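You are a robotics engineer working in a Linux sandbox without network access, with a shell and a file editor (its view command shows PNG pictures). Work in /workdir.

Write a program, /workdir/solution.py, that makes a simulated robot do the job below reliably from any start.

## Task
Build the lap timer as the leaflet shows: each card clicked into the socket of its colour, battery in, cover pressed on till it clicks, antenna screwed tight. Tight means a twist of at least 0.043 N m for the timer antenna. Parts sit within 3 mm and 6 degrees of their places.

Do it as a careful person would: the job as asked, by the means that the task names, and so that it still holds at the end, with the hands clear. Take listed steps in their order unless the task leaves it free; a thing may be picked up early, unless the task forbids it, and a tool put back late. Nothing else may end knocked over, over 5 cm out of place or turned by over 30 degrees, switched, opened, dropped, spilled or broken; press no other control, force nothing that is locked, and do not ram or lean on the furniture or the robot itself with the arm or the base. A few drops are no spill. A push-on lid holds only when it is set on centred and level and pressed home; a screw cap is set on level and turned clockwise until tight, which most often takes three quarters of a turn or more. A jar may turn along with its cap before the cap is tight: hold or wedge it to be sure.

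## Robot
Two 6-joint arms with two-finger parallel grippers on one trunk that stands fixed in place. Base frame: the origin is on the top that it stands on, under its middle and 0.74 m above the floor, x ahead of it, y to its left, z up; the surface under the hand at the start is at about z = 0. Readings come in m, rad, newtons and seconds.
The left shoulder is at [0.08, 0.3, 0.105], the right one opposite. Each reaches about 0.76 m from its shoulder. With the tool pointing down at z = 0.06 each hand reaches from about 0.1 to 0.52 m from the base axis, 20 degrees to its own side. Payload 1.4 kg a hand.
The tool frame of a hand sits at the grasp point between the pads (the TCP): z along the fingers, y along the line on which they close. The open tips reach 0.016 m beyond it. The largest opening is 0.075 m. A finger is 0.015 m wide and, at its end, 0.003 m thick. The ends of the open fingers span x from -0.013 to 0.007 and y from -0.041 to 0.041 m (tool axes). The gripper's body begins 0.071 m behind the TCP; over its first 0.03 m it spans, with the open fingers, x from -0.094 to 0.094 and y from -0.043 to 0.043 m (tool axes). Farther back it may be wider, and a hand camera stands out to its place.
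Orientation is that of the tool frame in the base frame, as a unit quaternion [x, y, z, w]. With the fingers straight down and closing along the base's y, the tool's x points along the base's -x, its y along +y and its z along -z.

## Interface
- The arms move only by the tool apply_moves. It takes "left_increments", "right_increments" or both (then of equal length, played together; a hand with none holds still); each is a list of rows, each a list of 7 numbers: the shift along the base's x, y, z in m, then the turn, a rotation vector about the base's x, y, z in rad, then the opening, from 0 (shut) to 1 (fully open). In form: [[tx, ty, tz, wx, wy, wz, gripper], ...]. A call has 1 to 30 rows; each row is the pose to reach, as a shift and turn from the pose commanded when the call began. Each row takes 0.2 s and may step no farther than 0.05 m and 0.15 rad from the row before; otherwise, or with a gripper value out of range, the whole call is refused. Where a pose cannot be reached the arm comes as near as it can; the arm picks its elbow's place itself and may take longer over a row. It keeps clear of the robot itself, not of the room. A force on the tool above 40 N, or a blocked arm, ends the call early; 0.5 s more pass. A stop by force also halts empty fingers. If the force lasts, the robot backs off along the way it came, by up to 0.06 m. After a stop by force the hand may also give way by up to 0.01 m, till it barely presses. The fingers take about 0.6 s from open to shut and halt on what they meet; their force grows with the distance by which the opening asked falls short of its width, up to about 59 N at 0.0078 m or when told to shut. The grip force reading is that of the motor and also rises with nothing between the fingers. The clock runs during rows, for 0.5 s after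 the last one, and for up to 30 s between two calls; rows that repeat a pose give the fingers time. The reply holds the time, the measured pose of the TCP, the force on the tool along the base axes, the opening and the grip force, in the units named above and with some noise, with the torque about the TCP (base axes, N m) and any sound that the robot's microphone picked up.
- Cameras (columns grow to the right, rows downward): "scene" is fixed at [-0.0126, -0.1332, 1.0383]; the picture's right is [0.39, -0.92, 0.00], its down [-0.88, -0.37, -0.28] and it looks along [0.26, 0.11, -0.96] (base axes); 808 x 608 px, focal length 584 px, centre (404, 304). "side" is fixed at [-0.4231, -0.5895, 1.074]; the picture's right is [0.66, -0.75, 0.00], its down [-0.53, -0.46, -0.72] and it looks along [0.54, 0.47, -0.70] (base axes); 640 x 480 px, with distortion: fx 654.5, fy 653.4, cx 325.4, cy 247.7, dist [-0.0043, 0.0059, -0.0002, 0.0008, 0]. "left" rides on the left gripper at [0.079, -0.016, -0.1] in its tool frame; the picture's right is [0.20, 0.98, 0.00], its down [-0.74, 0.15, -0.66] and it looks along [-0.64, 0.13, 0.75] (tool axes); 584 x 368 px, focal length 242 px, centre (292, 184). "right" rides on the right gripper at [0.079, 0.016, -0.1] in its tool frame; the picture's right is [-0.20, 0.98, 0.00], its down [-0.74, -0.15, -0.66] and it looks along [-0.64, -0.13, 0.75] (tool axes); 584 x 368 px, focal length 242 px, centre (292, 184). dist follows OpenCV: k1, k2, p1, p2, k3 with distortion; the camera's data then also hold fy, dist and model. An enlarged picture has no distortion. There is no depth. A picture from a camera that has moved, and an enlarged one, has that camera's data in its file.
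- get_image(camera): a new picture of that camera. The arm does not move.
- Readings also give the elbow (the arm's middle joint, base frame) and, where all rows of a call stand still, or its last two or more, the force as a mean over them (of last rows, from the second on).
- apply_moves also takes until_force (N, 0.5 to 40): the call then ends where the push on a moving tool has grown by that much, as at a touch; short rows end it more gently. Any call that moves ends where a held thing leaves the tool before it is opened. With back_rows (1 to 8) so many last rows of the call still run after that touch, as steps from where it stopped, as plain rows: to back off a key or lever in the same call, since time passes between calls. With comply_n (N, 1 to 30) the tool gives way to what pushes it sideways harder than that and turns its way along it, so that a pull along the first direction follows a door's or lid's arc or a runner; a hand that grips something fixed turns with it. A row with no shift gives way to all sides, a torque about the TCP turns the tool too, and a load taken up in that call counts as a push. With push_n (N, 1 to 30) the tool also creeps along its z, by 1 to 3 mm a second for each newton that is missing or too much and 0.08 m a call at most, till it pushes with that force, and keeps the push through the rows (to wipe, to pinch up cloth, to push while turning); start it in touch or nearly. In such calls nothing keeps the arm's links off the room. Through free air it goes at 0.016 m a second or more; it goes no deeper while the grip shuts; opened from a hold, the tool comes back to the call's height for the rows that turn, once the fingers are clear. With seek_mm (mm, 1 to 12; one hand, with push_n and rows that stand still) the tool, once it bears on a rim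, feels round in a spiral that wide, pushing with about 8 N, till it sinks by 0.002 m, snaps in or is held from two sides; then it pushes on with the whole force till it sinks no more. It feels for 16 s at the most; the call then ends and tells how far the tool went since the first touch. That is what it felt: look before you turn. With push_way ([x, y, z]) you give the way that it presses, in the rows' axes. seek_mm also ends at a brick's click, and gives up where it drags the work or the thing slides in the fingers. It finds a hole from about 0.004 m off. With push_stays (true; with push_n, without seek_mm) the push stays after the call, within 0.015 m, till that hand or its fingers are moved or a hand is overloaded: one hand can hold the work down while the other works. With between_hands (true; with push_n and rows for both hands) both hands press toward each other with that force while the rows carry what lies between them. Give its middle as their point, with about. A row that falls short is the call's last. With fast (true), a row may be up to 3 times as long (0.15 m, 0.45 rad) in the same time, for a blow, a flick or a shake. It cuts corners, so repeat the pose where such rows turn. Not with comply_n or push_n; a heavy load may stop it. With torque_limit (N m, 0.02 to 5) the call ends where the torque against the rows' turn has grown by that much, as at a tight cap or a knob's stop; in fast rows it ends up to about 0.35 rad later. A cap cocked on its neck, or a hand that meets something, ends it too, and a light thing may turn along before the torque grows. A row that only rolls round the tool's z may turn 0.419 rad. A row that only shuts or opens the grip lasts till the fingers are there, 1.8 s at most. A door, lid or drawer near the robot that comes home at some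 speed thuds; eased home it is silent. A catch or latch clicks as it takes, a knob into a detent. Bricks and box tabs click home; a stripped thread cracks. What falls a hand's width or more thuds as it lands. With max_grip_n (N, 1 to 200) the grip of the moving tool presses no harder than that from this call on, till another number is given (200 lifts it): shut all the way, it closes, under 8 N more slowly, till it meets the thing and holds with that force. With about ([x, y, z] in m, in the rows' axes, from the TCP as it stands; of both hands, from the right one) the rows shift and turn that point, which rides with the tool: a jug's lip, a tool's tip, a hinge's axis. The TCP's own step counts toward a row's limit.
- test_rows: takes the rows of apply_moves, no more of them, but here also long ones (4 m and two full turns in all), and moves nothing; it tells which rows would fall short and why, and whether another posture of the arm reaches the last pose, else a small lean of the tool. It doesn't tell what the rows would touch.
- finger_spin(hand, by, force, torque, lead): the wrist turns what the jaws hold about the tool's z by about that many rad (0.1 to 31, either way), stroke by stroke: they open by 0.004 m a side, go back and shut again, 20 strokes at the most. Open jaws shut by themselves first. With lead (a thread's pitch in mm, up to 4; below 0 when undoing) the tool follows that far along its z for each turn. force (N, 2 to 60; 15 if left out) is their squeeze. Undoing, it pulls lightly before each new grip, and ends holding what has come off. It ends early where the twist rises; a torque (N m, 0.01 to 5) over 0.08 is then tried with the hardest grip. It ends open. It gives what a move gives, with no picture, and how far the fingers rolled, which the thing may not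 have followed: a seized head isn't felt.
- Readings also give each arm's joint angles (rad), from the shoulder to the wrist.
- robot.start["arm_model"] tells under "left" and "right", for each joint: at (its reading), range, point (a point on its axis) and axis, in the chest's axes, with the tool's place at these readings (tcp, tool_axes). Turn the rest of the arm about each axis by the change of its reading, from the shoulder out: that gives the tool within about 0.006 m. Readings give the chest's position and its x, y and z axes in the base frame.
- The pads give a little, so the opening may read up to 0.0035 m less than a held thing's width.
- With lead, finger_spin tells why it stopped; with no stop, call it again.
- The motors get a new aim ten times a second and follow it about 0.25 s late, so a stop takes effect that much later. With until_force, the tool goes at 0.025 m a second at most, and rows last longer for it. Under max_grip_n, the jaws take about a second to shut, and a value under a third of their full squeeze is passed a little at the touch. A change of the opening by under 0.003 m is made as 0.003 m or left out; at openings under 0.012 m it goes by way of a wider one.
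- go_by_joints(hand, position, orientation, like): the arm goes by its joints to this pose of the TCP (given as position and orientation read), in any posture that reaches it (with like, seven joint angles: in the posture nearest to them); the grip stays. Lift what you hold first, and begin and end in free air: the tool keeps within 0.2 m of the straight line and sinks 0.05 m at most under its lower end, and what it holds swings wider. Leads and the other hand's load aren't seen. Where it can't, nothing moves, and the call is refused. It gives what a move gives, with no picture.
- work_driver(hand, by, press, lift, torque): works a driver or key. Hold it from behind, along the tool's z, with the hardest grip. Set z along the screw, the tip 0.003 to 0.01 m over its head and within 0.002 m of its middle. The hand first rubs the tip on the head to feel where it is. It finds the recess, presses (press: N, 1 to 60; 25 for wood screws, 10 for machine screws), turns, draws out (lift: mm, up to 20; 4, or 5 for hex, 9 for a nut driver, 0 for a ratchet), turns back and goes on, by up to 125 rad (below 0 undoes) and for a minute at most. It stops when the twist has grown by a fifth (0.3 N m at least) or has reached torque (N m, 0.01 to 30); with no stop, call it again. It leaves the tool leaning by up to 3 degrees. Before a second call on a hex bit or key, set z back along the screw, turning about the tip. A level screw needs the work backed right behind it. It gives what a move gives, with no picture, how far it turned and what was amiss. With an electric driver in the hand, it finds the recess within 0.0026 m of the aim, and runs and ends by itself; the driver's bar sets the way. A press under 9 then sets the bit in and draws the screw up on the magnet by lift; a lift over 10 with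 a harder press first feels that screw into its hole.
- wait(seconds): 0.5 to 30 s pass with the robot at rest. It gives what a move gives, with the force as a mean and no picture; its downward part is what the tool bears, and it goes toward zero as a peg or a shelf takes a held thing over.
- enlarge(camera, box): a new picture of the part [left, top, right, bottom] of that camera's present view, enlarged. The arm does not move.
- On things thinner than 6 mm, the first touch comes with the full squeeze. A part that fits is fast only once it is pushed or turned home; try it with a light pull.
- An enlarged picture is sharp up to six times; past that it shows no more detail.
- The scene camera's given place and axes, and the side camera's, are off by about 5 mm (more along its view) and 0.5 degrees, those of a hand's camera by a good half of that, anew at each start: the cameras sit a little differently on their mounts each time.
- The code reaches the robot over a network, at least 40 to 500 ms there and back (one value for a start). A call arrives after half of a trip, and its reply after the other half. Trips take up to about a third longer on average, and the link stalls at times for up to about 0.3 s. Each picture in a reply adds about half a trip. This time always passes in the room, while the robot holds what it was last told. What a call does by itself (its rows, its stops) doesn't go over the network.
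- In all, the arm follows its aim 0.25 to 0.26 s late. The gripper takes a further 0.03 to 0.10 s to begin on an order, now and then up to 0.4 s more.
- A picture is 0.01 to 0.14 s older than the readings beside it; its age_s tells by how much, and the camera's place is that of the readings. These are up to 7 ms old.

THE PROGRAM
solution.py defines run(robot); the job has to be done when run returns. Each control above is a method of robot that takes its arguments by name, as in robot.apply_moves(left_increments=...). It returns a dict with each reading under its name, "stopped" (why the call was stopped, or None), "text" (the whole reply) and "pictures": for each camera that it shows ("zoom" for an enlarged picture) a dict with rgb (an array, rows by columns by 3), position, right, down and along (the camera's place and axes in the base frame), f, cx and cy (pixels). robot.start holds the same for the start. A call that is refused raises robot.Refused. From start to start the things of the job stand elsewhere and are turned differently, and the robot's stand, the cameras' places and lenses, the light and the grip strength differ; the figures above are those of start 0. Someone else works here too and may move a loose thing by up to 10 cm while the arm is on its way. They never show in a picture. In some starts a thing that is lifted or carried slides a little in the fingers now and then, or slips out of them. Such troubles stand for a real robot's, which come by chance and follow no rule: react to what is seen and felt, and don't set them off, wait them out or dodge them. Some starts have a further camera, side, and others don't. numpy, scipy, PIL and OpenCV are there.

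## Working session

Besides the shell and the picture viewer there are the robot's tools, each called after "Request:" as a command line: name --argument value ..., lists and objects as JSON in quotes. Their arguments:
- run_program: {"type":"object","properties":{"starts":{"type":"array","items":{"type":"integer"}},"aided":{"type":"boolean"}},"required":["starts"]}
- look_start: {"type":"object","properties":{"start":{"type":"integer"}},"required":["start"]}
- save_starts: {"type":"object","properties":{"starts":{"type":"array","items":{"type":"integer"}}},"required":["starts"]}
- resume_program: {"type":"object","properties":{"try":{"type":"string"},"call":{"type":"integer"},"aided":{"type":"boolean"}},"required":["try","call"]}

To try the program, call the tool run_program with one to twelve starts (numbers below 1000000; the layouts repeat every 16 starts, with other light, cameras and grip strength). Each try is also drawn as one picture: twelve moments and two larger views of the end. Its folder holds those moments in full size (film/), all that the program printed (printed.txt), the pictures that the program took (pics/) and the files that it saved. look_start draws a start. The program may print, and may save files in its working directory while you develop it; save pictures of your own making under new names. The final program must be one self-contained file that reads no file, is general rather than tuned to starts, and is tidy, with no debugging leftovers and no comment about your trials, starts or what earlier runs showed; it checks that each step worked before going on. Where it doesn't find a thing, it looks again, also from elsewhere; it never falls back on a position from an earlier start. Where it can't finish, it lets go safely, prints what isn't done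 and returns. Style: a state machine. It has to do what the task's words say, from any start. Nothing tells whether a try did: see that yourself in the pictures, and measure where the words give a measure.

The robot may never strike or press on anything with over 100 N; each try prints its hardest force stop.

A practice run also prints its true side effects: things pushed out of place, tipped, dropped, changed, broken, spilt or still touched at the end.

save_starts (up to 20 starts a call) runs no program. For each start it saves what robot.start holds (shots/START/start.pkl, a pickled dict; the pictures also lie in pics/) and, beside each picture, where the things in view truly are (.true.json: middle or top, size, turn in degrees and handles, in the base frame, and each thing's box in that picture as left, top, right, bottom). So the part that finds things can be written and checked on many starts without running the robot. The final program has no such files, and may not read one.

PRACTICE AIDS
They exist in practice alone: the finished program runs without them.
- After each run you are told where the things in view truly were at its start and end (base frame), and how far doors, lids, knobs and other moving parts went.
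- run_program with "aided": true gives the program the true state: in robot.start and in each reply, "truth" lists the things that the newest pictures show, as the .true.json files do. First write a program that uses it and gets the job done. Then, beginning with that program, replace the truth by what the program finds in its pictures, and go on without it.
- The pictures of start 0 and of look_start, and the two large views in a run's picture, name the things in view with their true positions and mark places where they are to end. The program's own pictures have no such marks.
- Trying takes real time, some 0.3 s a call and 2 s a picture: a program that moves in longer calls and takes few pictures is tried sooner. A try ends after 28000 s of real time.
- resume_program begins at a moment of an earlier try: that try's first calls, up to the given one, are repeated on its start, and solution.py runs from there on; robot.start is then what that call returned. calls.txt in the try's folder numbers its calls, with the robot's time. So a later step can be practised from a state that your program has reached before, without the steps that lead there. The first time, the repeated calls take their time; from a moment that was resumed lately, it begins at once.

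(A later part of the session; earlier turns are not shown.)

```bash
cd /workdir; cat src/p7*.py
```

```text
# --------------------------------------------------------------------------------------------- job

State = enum.Enum('State', 'SURVEY CALIBRATE SCOUT CHOOSE FIND APPROACH NUDGE GRASP LAY_DOWN HAND_OVER '
                           'ALIGN INSERT TUCK PRESS TAMP SET_ON SCREW UNSCREW CHECK RECOVER FINISH')
MOST_VISITS = 10  # to any one state for any one part
HARDEST_PUSH = 30  # N
SLIDING = 8  # mm; a hand that sinks this far past the seat is sliding over its part
TIGHTENING = .1  # N m, with a good margin over what counts as tight
SPINNING_HOLD = 40 * MM  # from the tool to the antenna's middle; held farther out, it would escape the fingers
LEAST_SCREWING = 10  # rad; an antenna that gets tight sooner is cross-threaded


class Job:
    """The state machine. Each state is the method of its name and returns the next state."""

    def __init__(self, robot):
        self.robot = robot
        self.timer, self.holder, self.stand, self.fence, rig = make_timer(), make_holder(), make_stand(), make_fence(), make_rig()
        self.parts = [make_card(colour) for colour in CARD_COLOURS] + [make_battery(), make_cover(), make_antenna(self.holder)]
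        self.things = [self.stand, self.fence, rig, self.timer, self.holder, *self.parts]
        self.arms = self.left, self.right = [Arm(robot, side, self.things) for side in ('left', 'right')]
        self.left.other, self.right.other = self.right, self.left
        self.eyes = Eyes(robot, self.arms, self.timer, rig, self.things)
        self.planner = Planner(self.left, self.right, self.timer, self.things)
        self.part = self.grip = self.seat = self.failed = None
        self.visits, self.rolled, self.felt_home = Counter(), 0, False

    def run(self, state=State.SURVEY):
        while state is not State.FINISH and self.visits[state, self.part] < MOST_VISITS:
            self.visits[state, self.part] += 1
            try:
                state = getattr(self, state.name.lower())()
            except Exception as trouble:  # whatever it is, the hands must not be left in the work
                print(f'Trying again, as {trouble}.')
                self.failed, state = self.failed if state is State.RECOVER else state, State.RECOVER
        self.finish()

    # Getting to know the bench

    def survey(self):
        """Folds the arms away and finds everything on the bench."""
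        if self.eyes.overview is None:
            for arm in self.arms:
                arm.play(arm.spaced([arm.joints, arm.joints - (0, .14, 0, 0, 0, 0), REST], .04))
        self.eyes.look_over()
        if self.eyes.find([self.timer]):
            raise Trouble('the timer is not in sight')
        self.eyes.anchor_fixed()
        self.eyes.look_over()
        if not self.eyes.find_obstacles():
            self.fence.pose = shift(y=self.timer.pose[Y, 3] / MM - 300)
        self.eyes.find([self.holder, *self.parts])
        return State.CALIBRATE

    def calibrate(self):
        self.eyes.calibrate()
        self.stand.pose = levelled(self.left.stand, 0)
        return State.CHOOSE if self.fence.pose is None else State.SCOUT

    def scout(self):
        """Looks over the fence, with a hand's camera, for obstacles that the fixed cameras do not show."""
        self.eyes.find_obstacles([(x, y, .1) for x in (.25, .45, .35) for y in (-.3, -.2, -.4)])
        self.fence.pose = None
        return State.CHOOSE

    def choose(self):
        """Takes the next part in the leaflet's order, and follows any that have been moved."""
        waiting = [part for part in self.parts if not part.fitted]
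        if not waiting:
            return State.FINISH
        self.part = waiting[0]
        for part in self.eyes.look_over(around(None, waiting)):
            part.lose(part.pose, fallen=False)
        unseen = [part for part in waiting if part.pose is None]
        self.eyes.find(unseen, [pose[:3, 3] for part in unseen for pose in part.likely])
        return State.FIND if self.part.pose is None else State.APPROACH

    def find(self):
        """Looks for the part from everywhere. If it is not seen, it may not be lying as it should."""
        part = self.part
        if part.pose is not None:
            part.lose(part.pose, fallen=False)
        elsewhere = [(x, y, 0) for y in (.05, .25, .45, -.1, -.3) for x in (.12, .38) if part.fallen]
        if self.eyes.find([part], [part.last_seen] * 3 + elsewhere):
            part.fallen = True
            raise Trouble(f'the {part.name} is not in sight')
        return State.APPROACH

    # Picking up

    def approach(self):
        """Brings a hand over the part and sees from there how it lies."""
        part = self.part
        for arm in self.arms:
            arm.correction = arm.stand
        grip = self.grip = self.planner.best_grip(part)
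        for _ in range(4):
            arm = grip.arm
            arm.other.rest()
            over, arm.opening = overlook(grip)
            arm.travel(arm.solve([over], spare=0)[0])
            seen = self.eyes.examine(self.eyes.on[arm], part, part.pose, 15 * MM)
            if seen.quality < .5:
                self.planner.avoid(grip)
                return State.FIND
            drift = seen.pose[:3, 3] - part.pose[:3, 3]
            trusted = np.array([np.linalg.norm(drift[:2]) < 15 * MM] * 2 + [abs(drift[Z]) < 9 * MM])
            local = frame(origin=-drift * trusted)
            part.pose, arm.correction = local @ seen.pose, local @ arm.correction
            grip = self.grip = self.planner.best_grip(part)
            distance, angle = apart(arm.tool, overlook(grip)[0])
            if grip.arm is arm and distance < 15 * MM and angle < 15 * DEG:
                return State.GRASP if grip.sweep is None else State.NUDGE
        raise Trouble(f'there is no steady view of the {part.name}')

    def come_down(self):
        grip, arm = self.grip, self.grip.arm
        arm.opening = grip.opening
        arm.settle(shift(z=self.part.bite + 8) @ grip.tool, 2.5 * MM)
        arm.glide(shift(z=1.5) @ grip.tool)
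        arm.settle(grip.tool, 1.2 * MM)

    def nudge(self):
        """Pushes the part along the bench to where a hand can get at it."""
        grip, arm = self.grip, self.grip.arm
        arm.grip(grip.opening)
        self.come_down()
        arm.glide(frame(origin=grip.sweep) @ grip.tool, step=4 * MM)
        back = frame(origin=.9 * grip.sweep) @ grip.tool
        arm.glide(back, shift(z=HOVER) @ back)
        self.part.pose = frame(origin=grip.sweep) @ self.part.pose
        self.planner.avoid(grip)
        return State.FIND

    def grasp(self):
        """Comes down, closes on the part and lifts it."""
        part, grip, arm = self.part, self.grip, self.grip.arm
        self.come_down()
        arm.grip(0, max_grip_n=part.squeeze)
        if abs(arm.width - grip.width + MM) > 4 * MM:
            part.fallen = True
            raise Trouble(f'the {arm.side} hand missed the {part.name}')
        arm.held, arm.in_hand, arm.held_width = part, grip.in_hand, grip.width
        arm.glide(shift(z=HOVER) @ grip.tool)
        self.eyes.measure_held(arm)
        arm.correction = arm.stand
        return self.onward(arm) if grip.direct else State.LAY_DOWN

    def onward(self, arm):
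        return State.HAND_OVER if arm is self.right else State.ALIGN

    def lay_down(self):
        """Sets the part down where the proper hand can take it."""
        arm, part = self.left if self.left.held else self.right, self.part
        arm.other.rest()
        tool = self.planner.free_place(arm)
        arm.travel(arm.solve([shift(z=HOVER) @ tool])[0])
        self.eyes.measure_held(arm)
        tool = shift(z=.5 - carry(tool @ arm.in_hand, surface(arm.held))[:, Z].min() / MM) @ tool
        arm.glide(shift(z=2) @ tool)
        with contextlib.suppress(Blocked):
            arm.settle(tool, 1.5 * MM)
        self.let_go(arm, 7 * MM)
        arm.glide(arm.tool @ shift(z=-20), shift(z=20) @ arm.tool @ shift(z=-20))
        part.fallen = part.pose[Z, Z] < .95
        if part.fallen:
            return State.FIND
        part.pose = levelled(part.pose, part.height)
        return State.APPROACH

    @staticmethod
    def let_go(arm, gap):
        arm.held.pose, arm.held = arm.tool @ arm.in_hand, None
        arm.grip(arm.held_width + 2 * gap)

    def hand_over(self):
        """The left hand takes a card by its faces, or a part that has tumbled by its top, from the right hand."""
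        left, right, part = self.left, self.right, self.part
        hold = self.planner.taking_for(part)
        width = part.width(hold[:3, Y])
        left.rest()
        giving, taking = self.planner.meeting(hold)
        right.travel(giving)
        left.opening = width + TAKING_PLAY
        left.travel(taking)
        self.eyes.measure_held(right)
        pose = right.tool @ right.in_hand
        for standoff in (22, 0):
            view = self.eyes.on[left].look(surroundings(part, pose, 14 * MM))
            seen = fit([view], part.shape, pose, (3, 3, 3, 1, 1, 1), enough=.6)
            pose = seen.pose if seen.quality > .3 else pose
            left.settle(pose @ hold @ shift(z=-standoff), 3 * MM if standoff else MM)
        left.grip(0, max_grip_n=200 if part.kind == 'card' else part.squeeze)
        if abs(left.width - width + MM) > 4 * MM:
            raise Trouble(f'the left hand missed the {part.name}')
        self.let_go(right, 8 * MM)
        left.held, left.in_hand, left.held_width = part, inv(hold), width
        right.glide(right.tool @ shift(z=-STANDOFF))
        left.glide(left.tool @ shift(z=-20))
        self.eyes.measure_held(left)
        return State.ALIGN

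    # Fitting

    def over_seat(self, height):
        """The left tool's pose that holds the part so many mm above its seat."""
        return shift(z=height) @ self.seat @ inv(self.left.in_hand)

    def height(self):
        """How many mm the part in the left hand is above its seat."""
        return ((self.left.tool @ self.left.in_hand)[Z, 3] - self.seat[Z, 3]) / MM

    def check_hold(self):
        if not self.planner.is_direct(self.left, self.part, self.left.in_hand):
            raise Trouble(f'the {self.part.name} has slid too far in the fingers')

    def sight_held(self):
        """Sees from both hands where the part is, near its seat. Gives its pose."""
        left = self.left
        seen = self.eyes.measure_at_timer(self.part, left.tool @ left.in_hand)
        if seen.quality < .35:
            raise Trouble(f'the {self.part.name} is not seen in the hand')
        left.in_hand = inv(left.tool) @ seen.pose
        self.check_hold()
        return seen.pose

    def align(self):
        """Holds the part just over its seat, as seen from both hands."""
        part, left, right = self.part, self.left, self.right
        self.seat = self.planner.seat_for(part, left.in_hand)
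        if self.seat is None:
            return State.LAY_DOWN
        distance, angle = apart(left.tool, self.over_seat(lead_in(part)))
        if distance > 15 * MM or angle > 10 * DEG:
            right.rest()
            left.travel(left.solve([self.over_seat(lead_in(part))], spare=0)[0])
            lookout = self.planner.lookout(part, self.seat)
            if lookout is not None:
                right.travel(lookout)
        self.eyes.measure_held(left)
        self.check_hold()
        left.settle(self.over_seat(lead_in(part) - 5), 4 * MM)
        left.glide(self.over_seat(part.engage + 7))
        for _ in range(4):
            distance, angle = apart(self.sight_held(), shift(z=part.engage + 5) @ self.seat)
            if distance < 3.5 * MM and angle < 2 * DEG:
                left.settle(self.over_seat(part.engage + 2), .5 * MM, left.in_hand)
                return State.SET_ON if part.kind == 'antenna' else State.TUCK if part.tuck else State.INSERT
            left.settle(self.over_seat(part.engage + 5), 1.5 * MM)
        raise Trouble(f'the {part.name} does not line up')

    def insert(self):
        """Lowers a card into its slot. If it lands on the rim, sees where it is and tries again from there."""
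        part, left = self.part, self.left
        left.heard, rim = '', part.engage - 1.4
        for _ in range(4):
            left.glide(self.over_seat(0), step=2 * MM)
            log('   down', six(inv(self.seat) @ left.tool @ left.in_hand), left.reply['left_force'])
            if self.height() > rim:
                self.sight_held()
                log('   seen', six(inv(self.seat) @ left.tool @ left.in_hand))
            if self.height() < rim:
                return State.PRESS
            left.glide(shift(z=3) @ left.tool)
            left.settle(self.over_seat(part.engage + 2), .5 * MM, left.in_hand)
        raise Trouble(f'the {part.name} stands on the rim of its socket')

    def tuck(self):
        """Works the battery or the cover in, corner first, by another corner each time."""
        part, left = self.part, self.left
        left.heard, ways = '', self.planner.tucks(part, self.seat)
        if ways:
            way = ways[(self.visits[State.TUCK, part] - 1) % len(ways)]
            left.settle(way[0], MM, left.in_hand)
            if left.glide(*way[1:], step=MM):
                raise Trouble(f'the {part.name} could not be tucked in')
            log('   tucked', six(inv(self.seat) @ left.tool @ left.in_hand), left.reply['left_force'])
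        left.glide(self.over_seat(0), step=2 * MM)
        log('   down', six(inv(self.seat) @ left.tool @ left.in_hand), left.reply['left_force'])
        if part.kind == 'battery' and self.height() > part.engage - 2:
            raise Trouble('the battery stands on the rim of its bay')
        return State.PRESS

    def press(self):
        """Pushes the part home, and lets go of it there."""
        part, left = self.part, self.left
        for force in (part.push, HARDEST_PUSH):
            left.push(force)
            log('   pushed', force, six(inv(self.seat) @ left.tool @ left.in_hand), left.reply['left_force'])
            self.felt_home = self.height() < 2.5 and (left.clicked or part.kind == 'battery')
            if self.felt_home or self.height() < -SLIDING:
                break
        left.ease_off()
        log('   eased', six(inv(self.seat) @ left.tool @ left.in_hand), left.reply['left_force'])
        if self.height() > 2.5:
            raise Trouble(f'the {part.name} did not go home')
        self.let_go(left, 4 * MM)
        left.glide(shift(z=35 - self.height()) @ left.tool)
        return State.CHECK

    def tamp(self):
        """Bears on top of a part that is in place but has not clicked."""
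        part, left = self.part, self.left
        top = carry(self.seat, surface(part))[:, Z].max()
        tool = frame(self.over_seat(0)[:3, :3], (*self.seat[:2, 3], top)) @ shift(-1, 0, -TIPS)
        left.grip(8 * MM)
        left.settle(shift(z=part.engage + 4) @ tool, 1.5 * MM)
        left.glide(tool, step=2 * MM)
        left.push(HARDEST_PUSH)
        log('   tamped', six(inv(tool) @ left.tool), left.reply['left_force'])
        left.ease_off()
        self.felt_home = left.clicked
        left.glide(shift(z=25) @ tool)
        left.grip(40 * MM)
        return State.CHECK

    def set_on(self):
        """Lowers the antenna over its stud."""
        left = self.left
        left.glide(self.over_seat(0), step=2 * MM)
        left.push(self.part.push, rows=5)
        log('   pushed', six(inv(self.seat) @ left.tool @ left.in_hand), left.reply['left_force'])
        if self.height() > self.part.engage - 1.3:
            raise Trouble('the antenna did not go over its stud')
        if left.in_hand[Z, 3] > SPINNING_HOLD + 3 * MM:
            left.ease_off()
            self.let_go(left, 8 * MM)
        left.in_hand[Z, 3] = min(left.in_hand[Z, 3], SPINNING_HOLD)
        self.rolled = 0
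        return State.SCREW

    def spin(self, **options):
        """Spins the antenna with the left fingers, from a fresh hold unless they have one. Gives the reply."""
        left = self.left
        if not left.held:
            left.grip(40 * MM)
            left.regain_aim()
            left.settle(self.over_seat(2), 2 * MM)
        left.held, self.part.pose = None, self.seat
        reply = self.robot.finger_spin(hand='left', force=20, **options)
        left.take(reply, freely=False)
        log('   spun', six(inv(self.seat) @ left.tool @ left.in_hand), reply['left_force'], reply['left_torque'], reply['left_width'])
        return reply

    def screw(self):
        """Spins the antenna on until the twist stalls the fingers twice."""
        left, stalls = self.left, 0
        for _ in range(12):
            reply = self.spin(by=4.5, torque=TIGHTENING, lead=1)
            stalled, escaped = (word in (reply['stopped'] or '') for word in ('twist', 'nothing'))
            self.rolled += reply['fingers rolled']
            stalls = stalls + 1 if stalled and reply['fingers rolled'] < .7 else 0
            if stalls == 2 or escaped:
                break
        self.felt_home = stalls == 2 and self.rolled > LEAST_SCREWING
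        if not (self.felt_home or escaped):
            return State.UNSCREW
        left.grip(40 * MM)
        left.regain_aim()
        left.glide(shift(z=35) @ left.tool)
        return State.CHECK

    def unscrew(self):
        """Takes off an antenna that has jammed early, or that turns without getting tight."""
        part, left = self.part, self.left
        self.spin(by=-min(self.rolled, 20) - 4, lead=-1)
        left.grip(0, max_grip_n=part.squeeze)
        left.regain_aim()
        if left.width < left.held_width / 2:
            part.fallen = True
            self.withdraw(left)
            return State.FIND
        left.held = part
        left.glide(shift(z=15) @ left.tool)
        self.eyes.measure_held(left)
        return State.ALIGN

    def check(self):
        """Sees that the part sits in its place. If it does not, it is taken up again."""
        part = self.part
        seen = self.eyes.measure_at_timer(part, self.seat)
        log('   check', seen.quality, six(inv(self.seat) @ seen.pose))
        distance, angle = apart(self.seat, seen.pose)
        in_place = seen.quality > .3 and distance < 5.5 * MM and angle < 5.5 * DEG
        if self.felt_home and (in_place or seen.quality <= .3):
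            part.pose, part.fitted = self.seat, True
            return State.CHOOSE
        if in_place and part.kind == 'antenna':
            return State.SCREW
        centred = np.linalg.norm((seen.pose - self.seat)[:2, 3]) < 2.3 * MM
        if in_place and centred and self.visits[State.TAMP, part] < self.visits[State.PRESS, part]:
            return State.TAMP
        part.pose, part.fallen = seen.pose, True
        return State.APPROACH if seen.quality > .3 else State.FIND

    # When things go wrong

    def recover(self):
        """Draws the hands back and picks the job up again from what they hold."""
        if self.part is None or self.failed in (State.SCREW, State.UNSCREW, State.CHECK):
            return self.failed
        if self.failed in (State.APPROACH, State.NUDGE, State.GRASP) and self.grip:
            self.planner.avoid(self.grip)
        for arm in self.arms:
            self.withdraw(arm)
        holder = next((arm for arm in self.arms if arm.held), None)
        if holder is None:
            return State.CHOOSE if self.part.fitted else State.FIND
        fit_to_go_on = self.planner.is_direct(holder, self.part, holder.in_hand) and self.failed is not State.LAY_DOWN
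        return self.onward(holder) if fit_to_go_on and self.visits[self.onward(holder), self.part] % 3 else State.LAY_DOWN

    def withdraw(self, arm):
        """Opens an empty hand, and backs a hand away from whatever it is at."""
        if not arm.held and arm.opening == 0:
            arm.grip(min(arm.width + 16 * MM, FULL_OPENING))
        if arm.clearance(arm.joints) < 15 * MM:
            way = shift(z=30) @ arm.tool if arm.tool[Z, Z] < -.9 else arm.tool @ shift(z=-STANDOFF)
            if arm.solve([way], spare=.01) is not None:
                arm.glide(way)

    def finish(self):
        """Leaves the hands empty and clear, and tells what is not done."""
        for arm in sorted(self.arms, key=lambda arm: not arm.held):
            with contextlib.suppress(Trouble, self.robot.Refused):
                self.withdraw(arm)
                if arm.held:
                    self.lay_down()
            with contextlib.suppress(Trouble, self.robot.Refused):
                arm.rest()
        missing = [part.name for part in self.parts if not part.fitted]
        print('Not fitted: ' + ', '.join(missing) + '.' if missing else 'The lap timer is built.')


def run(robot):
    Job(robot).run()
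```

```bash
cd /workdir; cat src/p5*.py
```

```text
# -------------------------------------------------------------------------------------------- eyes

BENCH_AREA = ((-.06, -.48), (.58, .56))
NOTHING = Fit(None, 0., 0)


def better(*fits):
    return max(fits, key=lambda one: one.quality * one.support ** .25)


class Camera:
    """A fixed camera, or the one that rides on an arm."""

    def __init__(self, robot, name, arms, arm=None):
        self.robot, self.name, self.arms, self.arm = robot, name, arms, arm
        self.sample = robot.start['pictures'][name]
        self.gains = white_balance(self.sample)
        self.correction, self.anchored = np.eye(4), False
        self.stated_mount = arm and arm.mount

    @property
    def pose(self):
        return self.arm.tool @ self.arm.mount if self.arm else self.correction @ camera_pose(self.sample)

    def look(self, points=None):
        """A view of all that the camera sees, or one enlarged on some points."""
        size = np.array(self.sample['rgb'].shape[1::-1])
        middle, half = size / 2, size / 2
        if points is not None:
            seen = carry(inv(self.pose), points)
            pixels = self.sample['f'] * seen[:, :2] / np.maximum(seen[:, 2:], 10 * MM) + (self.sample['cx'], self.sample['cy'])
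            low, high = np.clip([pixels.min(0), pixels.max(0)], 0, size)
            half = size / 2 * max(((high - low) / size).max(), 1 / 6)
            middle = np.clip((low + high) / 2, half, size - half)
        corners = [int(round(k)) for k in (*(middle - half), *(middle + half))]
        picture = self.robot.enlarge(camera=self.name, box=corners)['pictures']['zoom']
        if self.arm:
            self.arm.joints = self.arm.inverse(camera_pose(picture) @ inv(self.stated_mount))
        into = inv(self.pose)
        screens = [(hand_shape(arm.width), into @ arm.tool, MM if arm is self.arm else 3 * MM) for arm in self.arms]
        balls = np.hstack([balls for arm in self.arms if arm is not self.arm for balls in arm.balls(arm.joints)[1:]])[0]
        return View(picture, self.gains, self.pose, screens, np.c_[carry(into, balls[:, :3]), .8 * balls[:, 3]])


def surroundings(thing, pose, margin):
    """Points that frame a thing with a margin."""
    return (carry(pose, thing.shape.corners)[:, None] + margin * np.vstack([np.eye(3)[:2], -np.eye(3)[:2]])).reshape(-1, 3)


def vantages(arm, point, distances, bearings=(-180, 180), elevations=(35, 85), count=50):
    """Free postures in which the arm's camera has a point in view beyond its fingertips."""
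    rng, found = arm.rng, []
    for _ in range(6000):
        ray = turn(Z, rng.uniform(*bearings) * DEG) @ turn(Y, -(90 + rng.uniform(*elevations)) * DEG)
        camera = frame(origin=point) @ ray @ turn(Z, rng.uniform(-np.pi, np.pi)) @ frame(origin=(0, 0, -rng.uniform(*distances)))
        tool = camera @ turn(X, -rng.uniform(18, 26) * DEG) @ inv(arm.mount)
        qs = arm.solve([tool], spare=.15) if tool[Z, Z] < -.3 and tool[Z, 3] > 70 * MM else None
        if qs is not None and arm.clearance(qs) > 22 * MM:
            found.append(qs[0])
            if len(found) == count:
                break
    return found


def find_leaflets(view):
    """The leaflets: sheets of paper with bare wood before their feet and none showing through."""
    wood, paper, attitudes = likeness(view.rgb, 'wood'), likeness(view.rgb, 'white'), make_leaflet().attitudes
    feet = np.array([shift(x, y) @ yaw for x in range(350, 640, 6) for y in range(-620, 400, 10) for yaw in attitudes])

    def share(evidence, heights, ys=np.linspace(-200, 200, 15), ahead=0):
        points = MM * np.array([(LEAFLET_LEAN * z - ahead, y, z) for y in ys for z in heights])
        pixels = view.pixel(carry(inv(view.pose) @ feet, points))
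        shown = view.shows(pixels)
        columns, rows = np.moveaxis(pixels.astype(int) * shown[..., None], -1, 0)
        return (np.sum(evidence[rows, columns] * shown, 1) + .5) / (shown.sum(1) + 1)

    scores = (share(wood, [0], ahead=9) * share(paper, [6, 12]) * share(1 - wood, [25, 50, 80]) ** 3
              * share(1 - paper, [2, 6, 10], ys=(-224, 224)))
    found = []
    while scores.max() > .28:
        found.append(make_leaflet())
        found[-1].pose = feet[scores.argmax()]
        scores[np.abs(feet[:, Y, 3] - found[-1].pose[Y, 3]) < .42] = 0
    return found


class Eyes:
    """Finds and measures things, and calibrates the cameras and arms on the timer's base."""

    def __init__(self, robot, arms, timer, rig, things):
        self.arms, self.timer, self.rig, self.things = arms, timer, rig, things
        self.fixed = [Camera(robot, name, arms) for name in ('scene', 'side') if name in robot.start['pictures']]
        self.on = {arm: Camera(robot, arm.side, arms, arm) for arm in arms}
        self.overview, self.first_views = None, {}
        self.rig_score, self.leaflets = .07, []

    # Finding

    def examine(self, camera, thing, guess, slack):
        """Looks closely for a thing that rests within the slack of a guess. A fallen one may lie anyhow, and be
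        partly hidden by other things."""
        view = camera.look(surroundings(thing, guess, slack + 6 * MM))
        region, is_part = (guess[:2, 3] - slack, guess[:2, 3] + slack), isinstance(thing, Part)
        depth = 2 + 8 * np.linalg.norm(view.pose[:3, 3] - guess[:3, 3])
        lean = 8 if is_part else .5

        def matched(pose, others=()):
            seen = fit([view], thing.shape, pose, (7, 7, depth, lean, lean, 8), 1.8 * thing.cell / MM, others, .85 if is_part else 0)
            return seen if seen.support > 40 else NOTHING

        def starts():
            for attitudes in thing.stances:
                height = max(thing.height, thing.fallen * (guess[Z, 3] - attitudes[0][Z, 3]))
                for _, pose in search(view, thing.shape, region, height, attitudes, thing.cell / 2):
                    yield [pose, pose @ turn(Z, np.pi)] if thing is self.timer else [pose]
                if attitudes is thing.attitudes and (camera.arm or thing.fallen or thing.berths):
                    yield [guess]

        best = NOTHING
        for poses in starts():
            best = better(best, *map(matched, poses))
            if best.quality > .8:
                break
        if best is NOTHING or thing is self.timer:
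            return best
        if thing.fallen and best.quality < .8:
            others = [(other.shape, other.pose) for other in around(thing, self.things) if other.shape]
            best = better(best, matched(self.set_down(thing, best.pose, camera), others))
        return best._replace(pose=self.set_down(thing, best.pose, camera))

    def assembly(self, without=None):
        """The shapes and poses of the timer and of what is fitted to it."""
        return [(thing.shape, thing.pose) for thing in self.things if (thing.fitted or thing is self.timer) and thing is not without]

    def set_down(self, thing, pose, camera):
        """Slides a pose along a fixed camera's line of sight until the thing rests on the bench or on top of
        another one. The cover, being hollow, may sink lower over that, and is large enough for this to show."""
        if camera.arm:
            return pose
        level, eye = levelled(pose, pose[Z, 3]), camera.pose[:3, 3]
        pose = level if apart(level, pose)[1] < 5 * DEG else pose
        points, ray = carry(pose, surface(thing)), (pose[:3, 3] - eye) / (eye[Z] - pose[Z, 3])
        moves = [ray * (points[:, Z].min() - height * MM) for height in range(0, 60, 2)]
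        gaps = np.array([min(gaps_to_things(as_balls(points + move), around(thing, self.things))) for move in moves])
        on_top = gaps[0] < -5 * MM and thing.fallen
        rests = (gaps > -MM) | (np.array(moves)[:, Z] > 0) & (thing.name == 'cover')
        return frame(origin=moves[np.argmax(rests) if on_top else 0]) @ pose

    def sifted(self, camera, view, part):
        """The view with wood painted over what cannot be a fallen part: the robot, the obstacles and, away from
        where it was last seen, whatever looks as it did at first."""
        pixels = np.mgrid[:view.size[X]:4, :view.size[Y]:4].T.reshape(-1, 2) + 2
        rays = np.c_[(pixels - view.centre) / view.focal, np.ones(len(pixels))]
        seen = rays * view.pose[Z, 3] / np.maximum(-rays @ view.pose[Z, :3, None], .1)

        def picture(flags):
            return cv2.resize(flags.reshape(-(-view.size[Y] // 4), -1).astype(np.uint8), view.size.tolist()) > 0

        keep = picture(view.uncovered(seen, [(thing.bulk, thing.pose) for thing in (self.rig, *self.leaflets) if thing.pose is not None]))
        if camera in self.first_views:
            changed = np.linalg.norm(view.rgb - self.first_views[camera].rgb, axis=-1) > 25
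            keep &= changed | picture(np.linalg.norm(carry(view.pose, seen) - part.last_seen, axis=1) < np.linalg.norm(part.high) + 15 * MM)
        view = copy.copy(view)
        view.rgb = np.where(keep[..., None], view.rgb, BENCH.astype(np.float32))
        return view

    def spot(self, camera, view, thing):
        """Tries the likeliest places in a wide view. Tells whether the thing was found."""
        best, enough, spacing = NOTHING, .4 if thing is self.timer else .6, .4 * np.linalg.norm(thing.high - thing.low)
        view = self.sifted(camera, view, thing) if thing.fallen else view
        guesses = [(score, guess) for attitudes in thing.stances[:2]
                   for score, guess in search(view, thing.shape, BENCH_AREA, thing.height, attitudes, thing.cell, 15, spacing)
                   if min(gaps_to_things(as_balls(guess[None, :3, 3]), around(thing, [self.rig])), default=1) > 0]
        guesses = [guess for _, guess in sorted(guesses, key=lambda guess: -guess[0])[:3 if thing.fallen else 5]]
        for guess in guesses + thing.likely if thing.fallen else thing.likely + guesses:
            best = better(best, self.examine(camera, thing, guess, 12 * MM))
            if best.quality > enough + .15:
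                break
        if best.quality > enough:
            thing.pose = best.pose
        return best.quality > enough

    def outlooks(self, points):
        """Gives one camera after another, moving the arms so that each sees something new. After the fixed
        ones come those of the hands, turned on the points."""
        for swing in (REST[0], .3):
            for arm in self.arms:
                arm.rest(swing)
            yield from self.fixed
        for point in points:
            arm = self.arms[int(point[Y] < 0)]
            arm.other.rest()
            for q in vantages(arm, point, (.2, .32), elevations=(55, 90), count=1):
                arm.travel(q)
                yield self.on[arm]

    def find(self, things, points=()):
        """Looks for things until all are found. Gives those that are not."""
        for camera in self.outlooks(points) if things else ():
            view = camera.look()
            things = [thing for thing in things if not self.spot(camera, view, thing)]
            if not things:
                break
        return things

    def find_obstacles(self, points=()):
        """Looks for the thrust rig and the leaflets of both jobs. Tells whether all of them have been seen well."""
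        rig = self.rig
        for camera in self.outlooks(points):
            view = camera.look()
            for score, pose in search(view, rig.shape, ((.1, -.6), (.5, .6)), rig.height, rig.attitudes, rig.cell):
                if score > self.rig_score:
                    self.rig_score, rig.pose = score, pose
            for leaflet in find_leaflets(view):
                if all(apart(leaflet.pose, known.pose)[0] > .42 for known in self.leaflets):
                    self.leaflets.append(leaflet)
                    self.things.append(leaflet)
            if self.rig_score > .18 and len(self.leaflets) > 1:
                return True
        return False

    def look_over(self, parts=()):
        """Folds the arms away and looks over the bench. Gives the parts that have moved since the last such look."""
        for arm in self.arms:
            arm.rest()
        self.first_views = self.first_views or {camera: camera.look() for camera in self.fixed}
        before, view = self.overview, self.fixed[0].look()
        self.overview, moved = view, []
        for part in parts:
            pixels = view.pixel(carry(inv(view.pose) @ part.pose, .8 * surface(part)))[None]
            if np.mean(np.linalg.norm(view.colours(pixels) - before.colours(pixels), axis=-1) > 40) > .1:
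                moved.append(part)
        return moved

    # Calibrating

    def anchor_fixed(self):
        """Corrects the fixed cameras so that they show the timer level on the bench, all in one place."""
        self.timer.pose = levelled(self.timer.pose, self.timer.height)
        for camera in self.fixed:
            seen = self.examine(camera, self.timer, self.timer.pose, 30 * MM)
            if seen.quality > .4 and seen.support > 200 and apart(seen.pose, self.timer.pose)[1] < 5 * DEG:
                camera.correction, camera.anchored = self.timer.pose @ inv(seen.pose) @ camera.correction, True

    def find_fingers(self, arm):
        """Corrects where the hand's camera sits by the outline of the open fingers."""
        camera = self.on[arm]
        close = camera.look(carry(arm.tool, [(0, y, z) for y in (-.055, .055) for z in (-.035, .025)]))
        views = [View(camera.sample, camera.gains, camera.stated_mount), close]
        close.pose, close.screens = camera.stated_mount, []
        result = fit(views, Shape(finger_solids(FULL_OPENING)), np.eye(4), (3, 3, 3, .25, .25, .25), enough=.7)
        if result.quality > .4:
            arm.mount = inv(result.pose) @ camera.stated_mount

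    def calibrate(self):
        """Shows the timer to each hand from varied postures, and solves for the errors of joints and cameras."""
        first, sightings, mounts = self.timer.pose, [], {arm: arm.mount for arm in self.arms}
        for arm in self.arms:
            arm.other.rest()
            choice = vantages(arm, first[:3, 3], (.2, .28 if arm.sign > 0 else .38))
            chosen = []
            while choice and len(chosen) < 7:
                novelty = [min([np.linalg.norm(q - used) for used in chosen], default=-np.linalg.norm(q - arm.joints)) for q in choice]
                chosen.append(choice.pop(int(np.argmax(novelty))))
            for k in range(len(chosen)):
                with contextlib.suppress(Trouble):
                    arm.travel(chosen.pop(int(np.argmin([np.linalg.norm(q - arm.joints) for q in chosen]))))
                if k == 0:
                    self.find_fingers(arm)
                    mounts[arm] = arm.mount
                seen = self.sight_timer(self.on[arm])
                if seen is not None:
                    sightings.append((arm, arm.joints, seen))
                    self.adjust(first, mounts, sightings)
            if sum(sighting[0] is arm for sighting in sightings) < 3:
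                raise Trouble(f'the {arm.side} camera hardly sees the timer')

    def sight_timer(self, camera):
        """The timer's pose in a hand camera that is not calibrated yet, or None."""
        timer, middle = self.timer, self.timer.pose[:2, 3]
        view = camera.look(surroundings(timer, timer.pose, 25 * MM))
        attitudes = [frame(timer.pose[:3, :3]) @ turn(Z, angle * DEG) for angle in range(-8, 9, 2)]
        guesses = [pose for _, pose in search(view, timer.shape, (middle - .05, middle + .05), timer.height, attitudes, 2.5 * MM)]
        for guess in guesses + [timer.pose]:
            seen = fit([view], timer.shape, guess, (10, 10, 10, 2.5, 2.5, 2.5), 8, enough=.5)
            if seen.quality > .5 and seen.support > 150:
                return inv(view.pose) @ seen.pose
        return None

    def adjust(self, timer, mounts, sightings):
        """Sets each arm's joint offsets, camera mount and stand so that all its sightings show the timer in place."""
        doubts = np.r_[np.repeat([.03, .0006, .005], (6, 3, 3)), .012, .012, .004, .005, .005, .012]
        arm = sightings[-1][0]

        def misfits(scaled):
            errors = scaled * doubts
            arm.offsets, arm.mount, arm.stand = errors[:6], twist(errors[6:12]) @ mounts[arm], twist(errors[12:])
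            return np.concatenate([scaled] + [
                untwist(inv(timer) @ arm.stand @ arm.forward(q + arm.offsets) @ arm.mount @ seen)
                / (np.repeat([.8 * MM, .25 * DEG], 3) * np.linalg.norm(seen[:3, 3]) / .22) for by, q, seen in sightings if by is arm])

        misfits(least_squares(misfits, np.zeros(len(doubts)), loss='soft_l1', f_scale=2, xtol=1e-4, ftol=1e-4).x)
        arm.correction = arm.stand

    # Measuring

    @staticmethod
    def fit_held(arm, views, **options):
        """Fits the part in a hand. The fingers centre it and square it along the line they close on, but it
        may have slid between them, or swung round, which takes more than one view to tell."""
        closing, best = np.abs(arm.in_hand[Y, :3]) > .7, NOTHING
        doubt = np.r_[np.where(closing, 1, 4), np.where(closing, 7, 1.5)]
        for swing in (0, 22, -22, 44, -44):
            guess = arm.tool @ shift(z=9) @ turn(Y, swing * DEG) @ shift(z=-9) @ arm.in_hand
            seen = fit(views, arm.held.shape, guess, doubt, **options)
            if not swing or seen.quality > .5 and seen.support > 1.5 * best.support:
                best = seen
            if best.quality > .35 or len(views) < 2:
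                break
        return best

    def measure_held(self, arm):
        """Brings up to date how a part sits in the fingers."""
        seen = self.fit_held(arm, [self.on[arm].look(surroundings(arm.held, arm.tool @ arm.in_hand, 10 * MM))])
        if seen.quality > .4 and seen.support > 20:
            arm.in_hand = inv(arm.tool) @ seen.pose

    def measure_at_timer(self, part, guess):
        """Fits a part near the timer. Each arm is first corrected so that its camera shows the timer in place."""
        fitted = self.assembly(without=self.timer)
        seat = self.timer.pose @ part.seats[0]
        points = np.vstack([surroundings(part, guess, 10 * MM), surroundings(part, shift(z=-15) @ seat, 25 * MM)])
        views = [camera.look(points) for camera in self.fixed if camera.anchored and part.kind in ('cover', 'antenna')]
        for arm in self.arms:
            if np.abs(arm.joints - REST).max() < .1:
                continue
            view = self.on[arm].look(points)
            seen = fit([view], self.timer.shape, self.timer.pose, (3, 3, 3, .5, .5, .5), others=fitted + [(part.shape, guess)], enough=.45)
            if seen.quality > .3 and seen.support > 30:
                arm.correction = self.timer.pose @ inv(seen.pose) @ arm.correction
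                view.pose = self.on[arm].pose
                views.append(view)
        options = dict(others=self.assembly(), enough=.7)
        holder = next((arm for arm in self.arms if arm.held), None)
        return self.fit_held(holder, views, **options) if holder else fit(views, part.shape, guess, (3, 3, 3, 5, 5, 5), **options)
```

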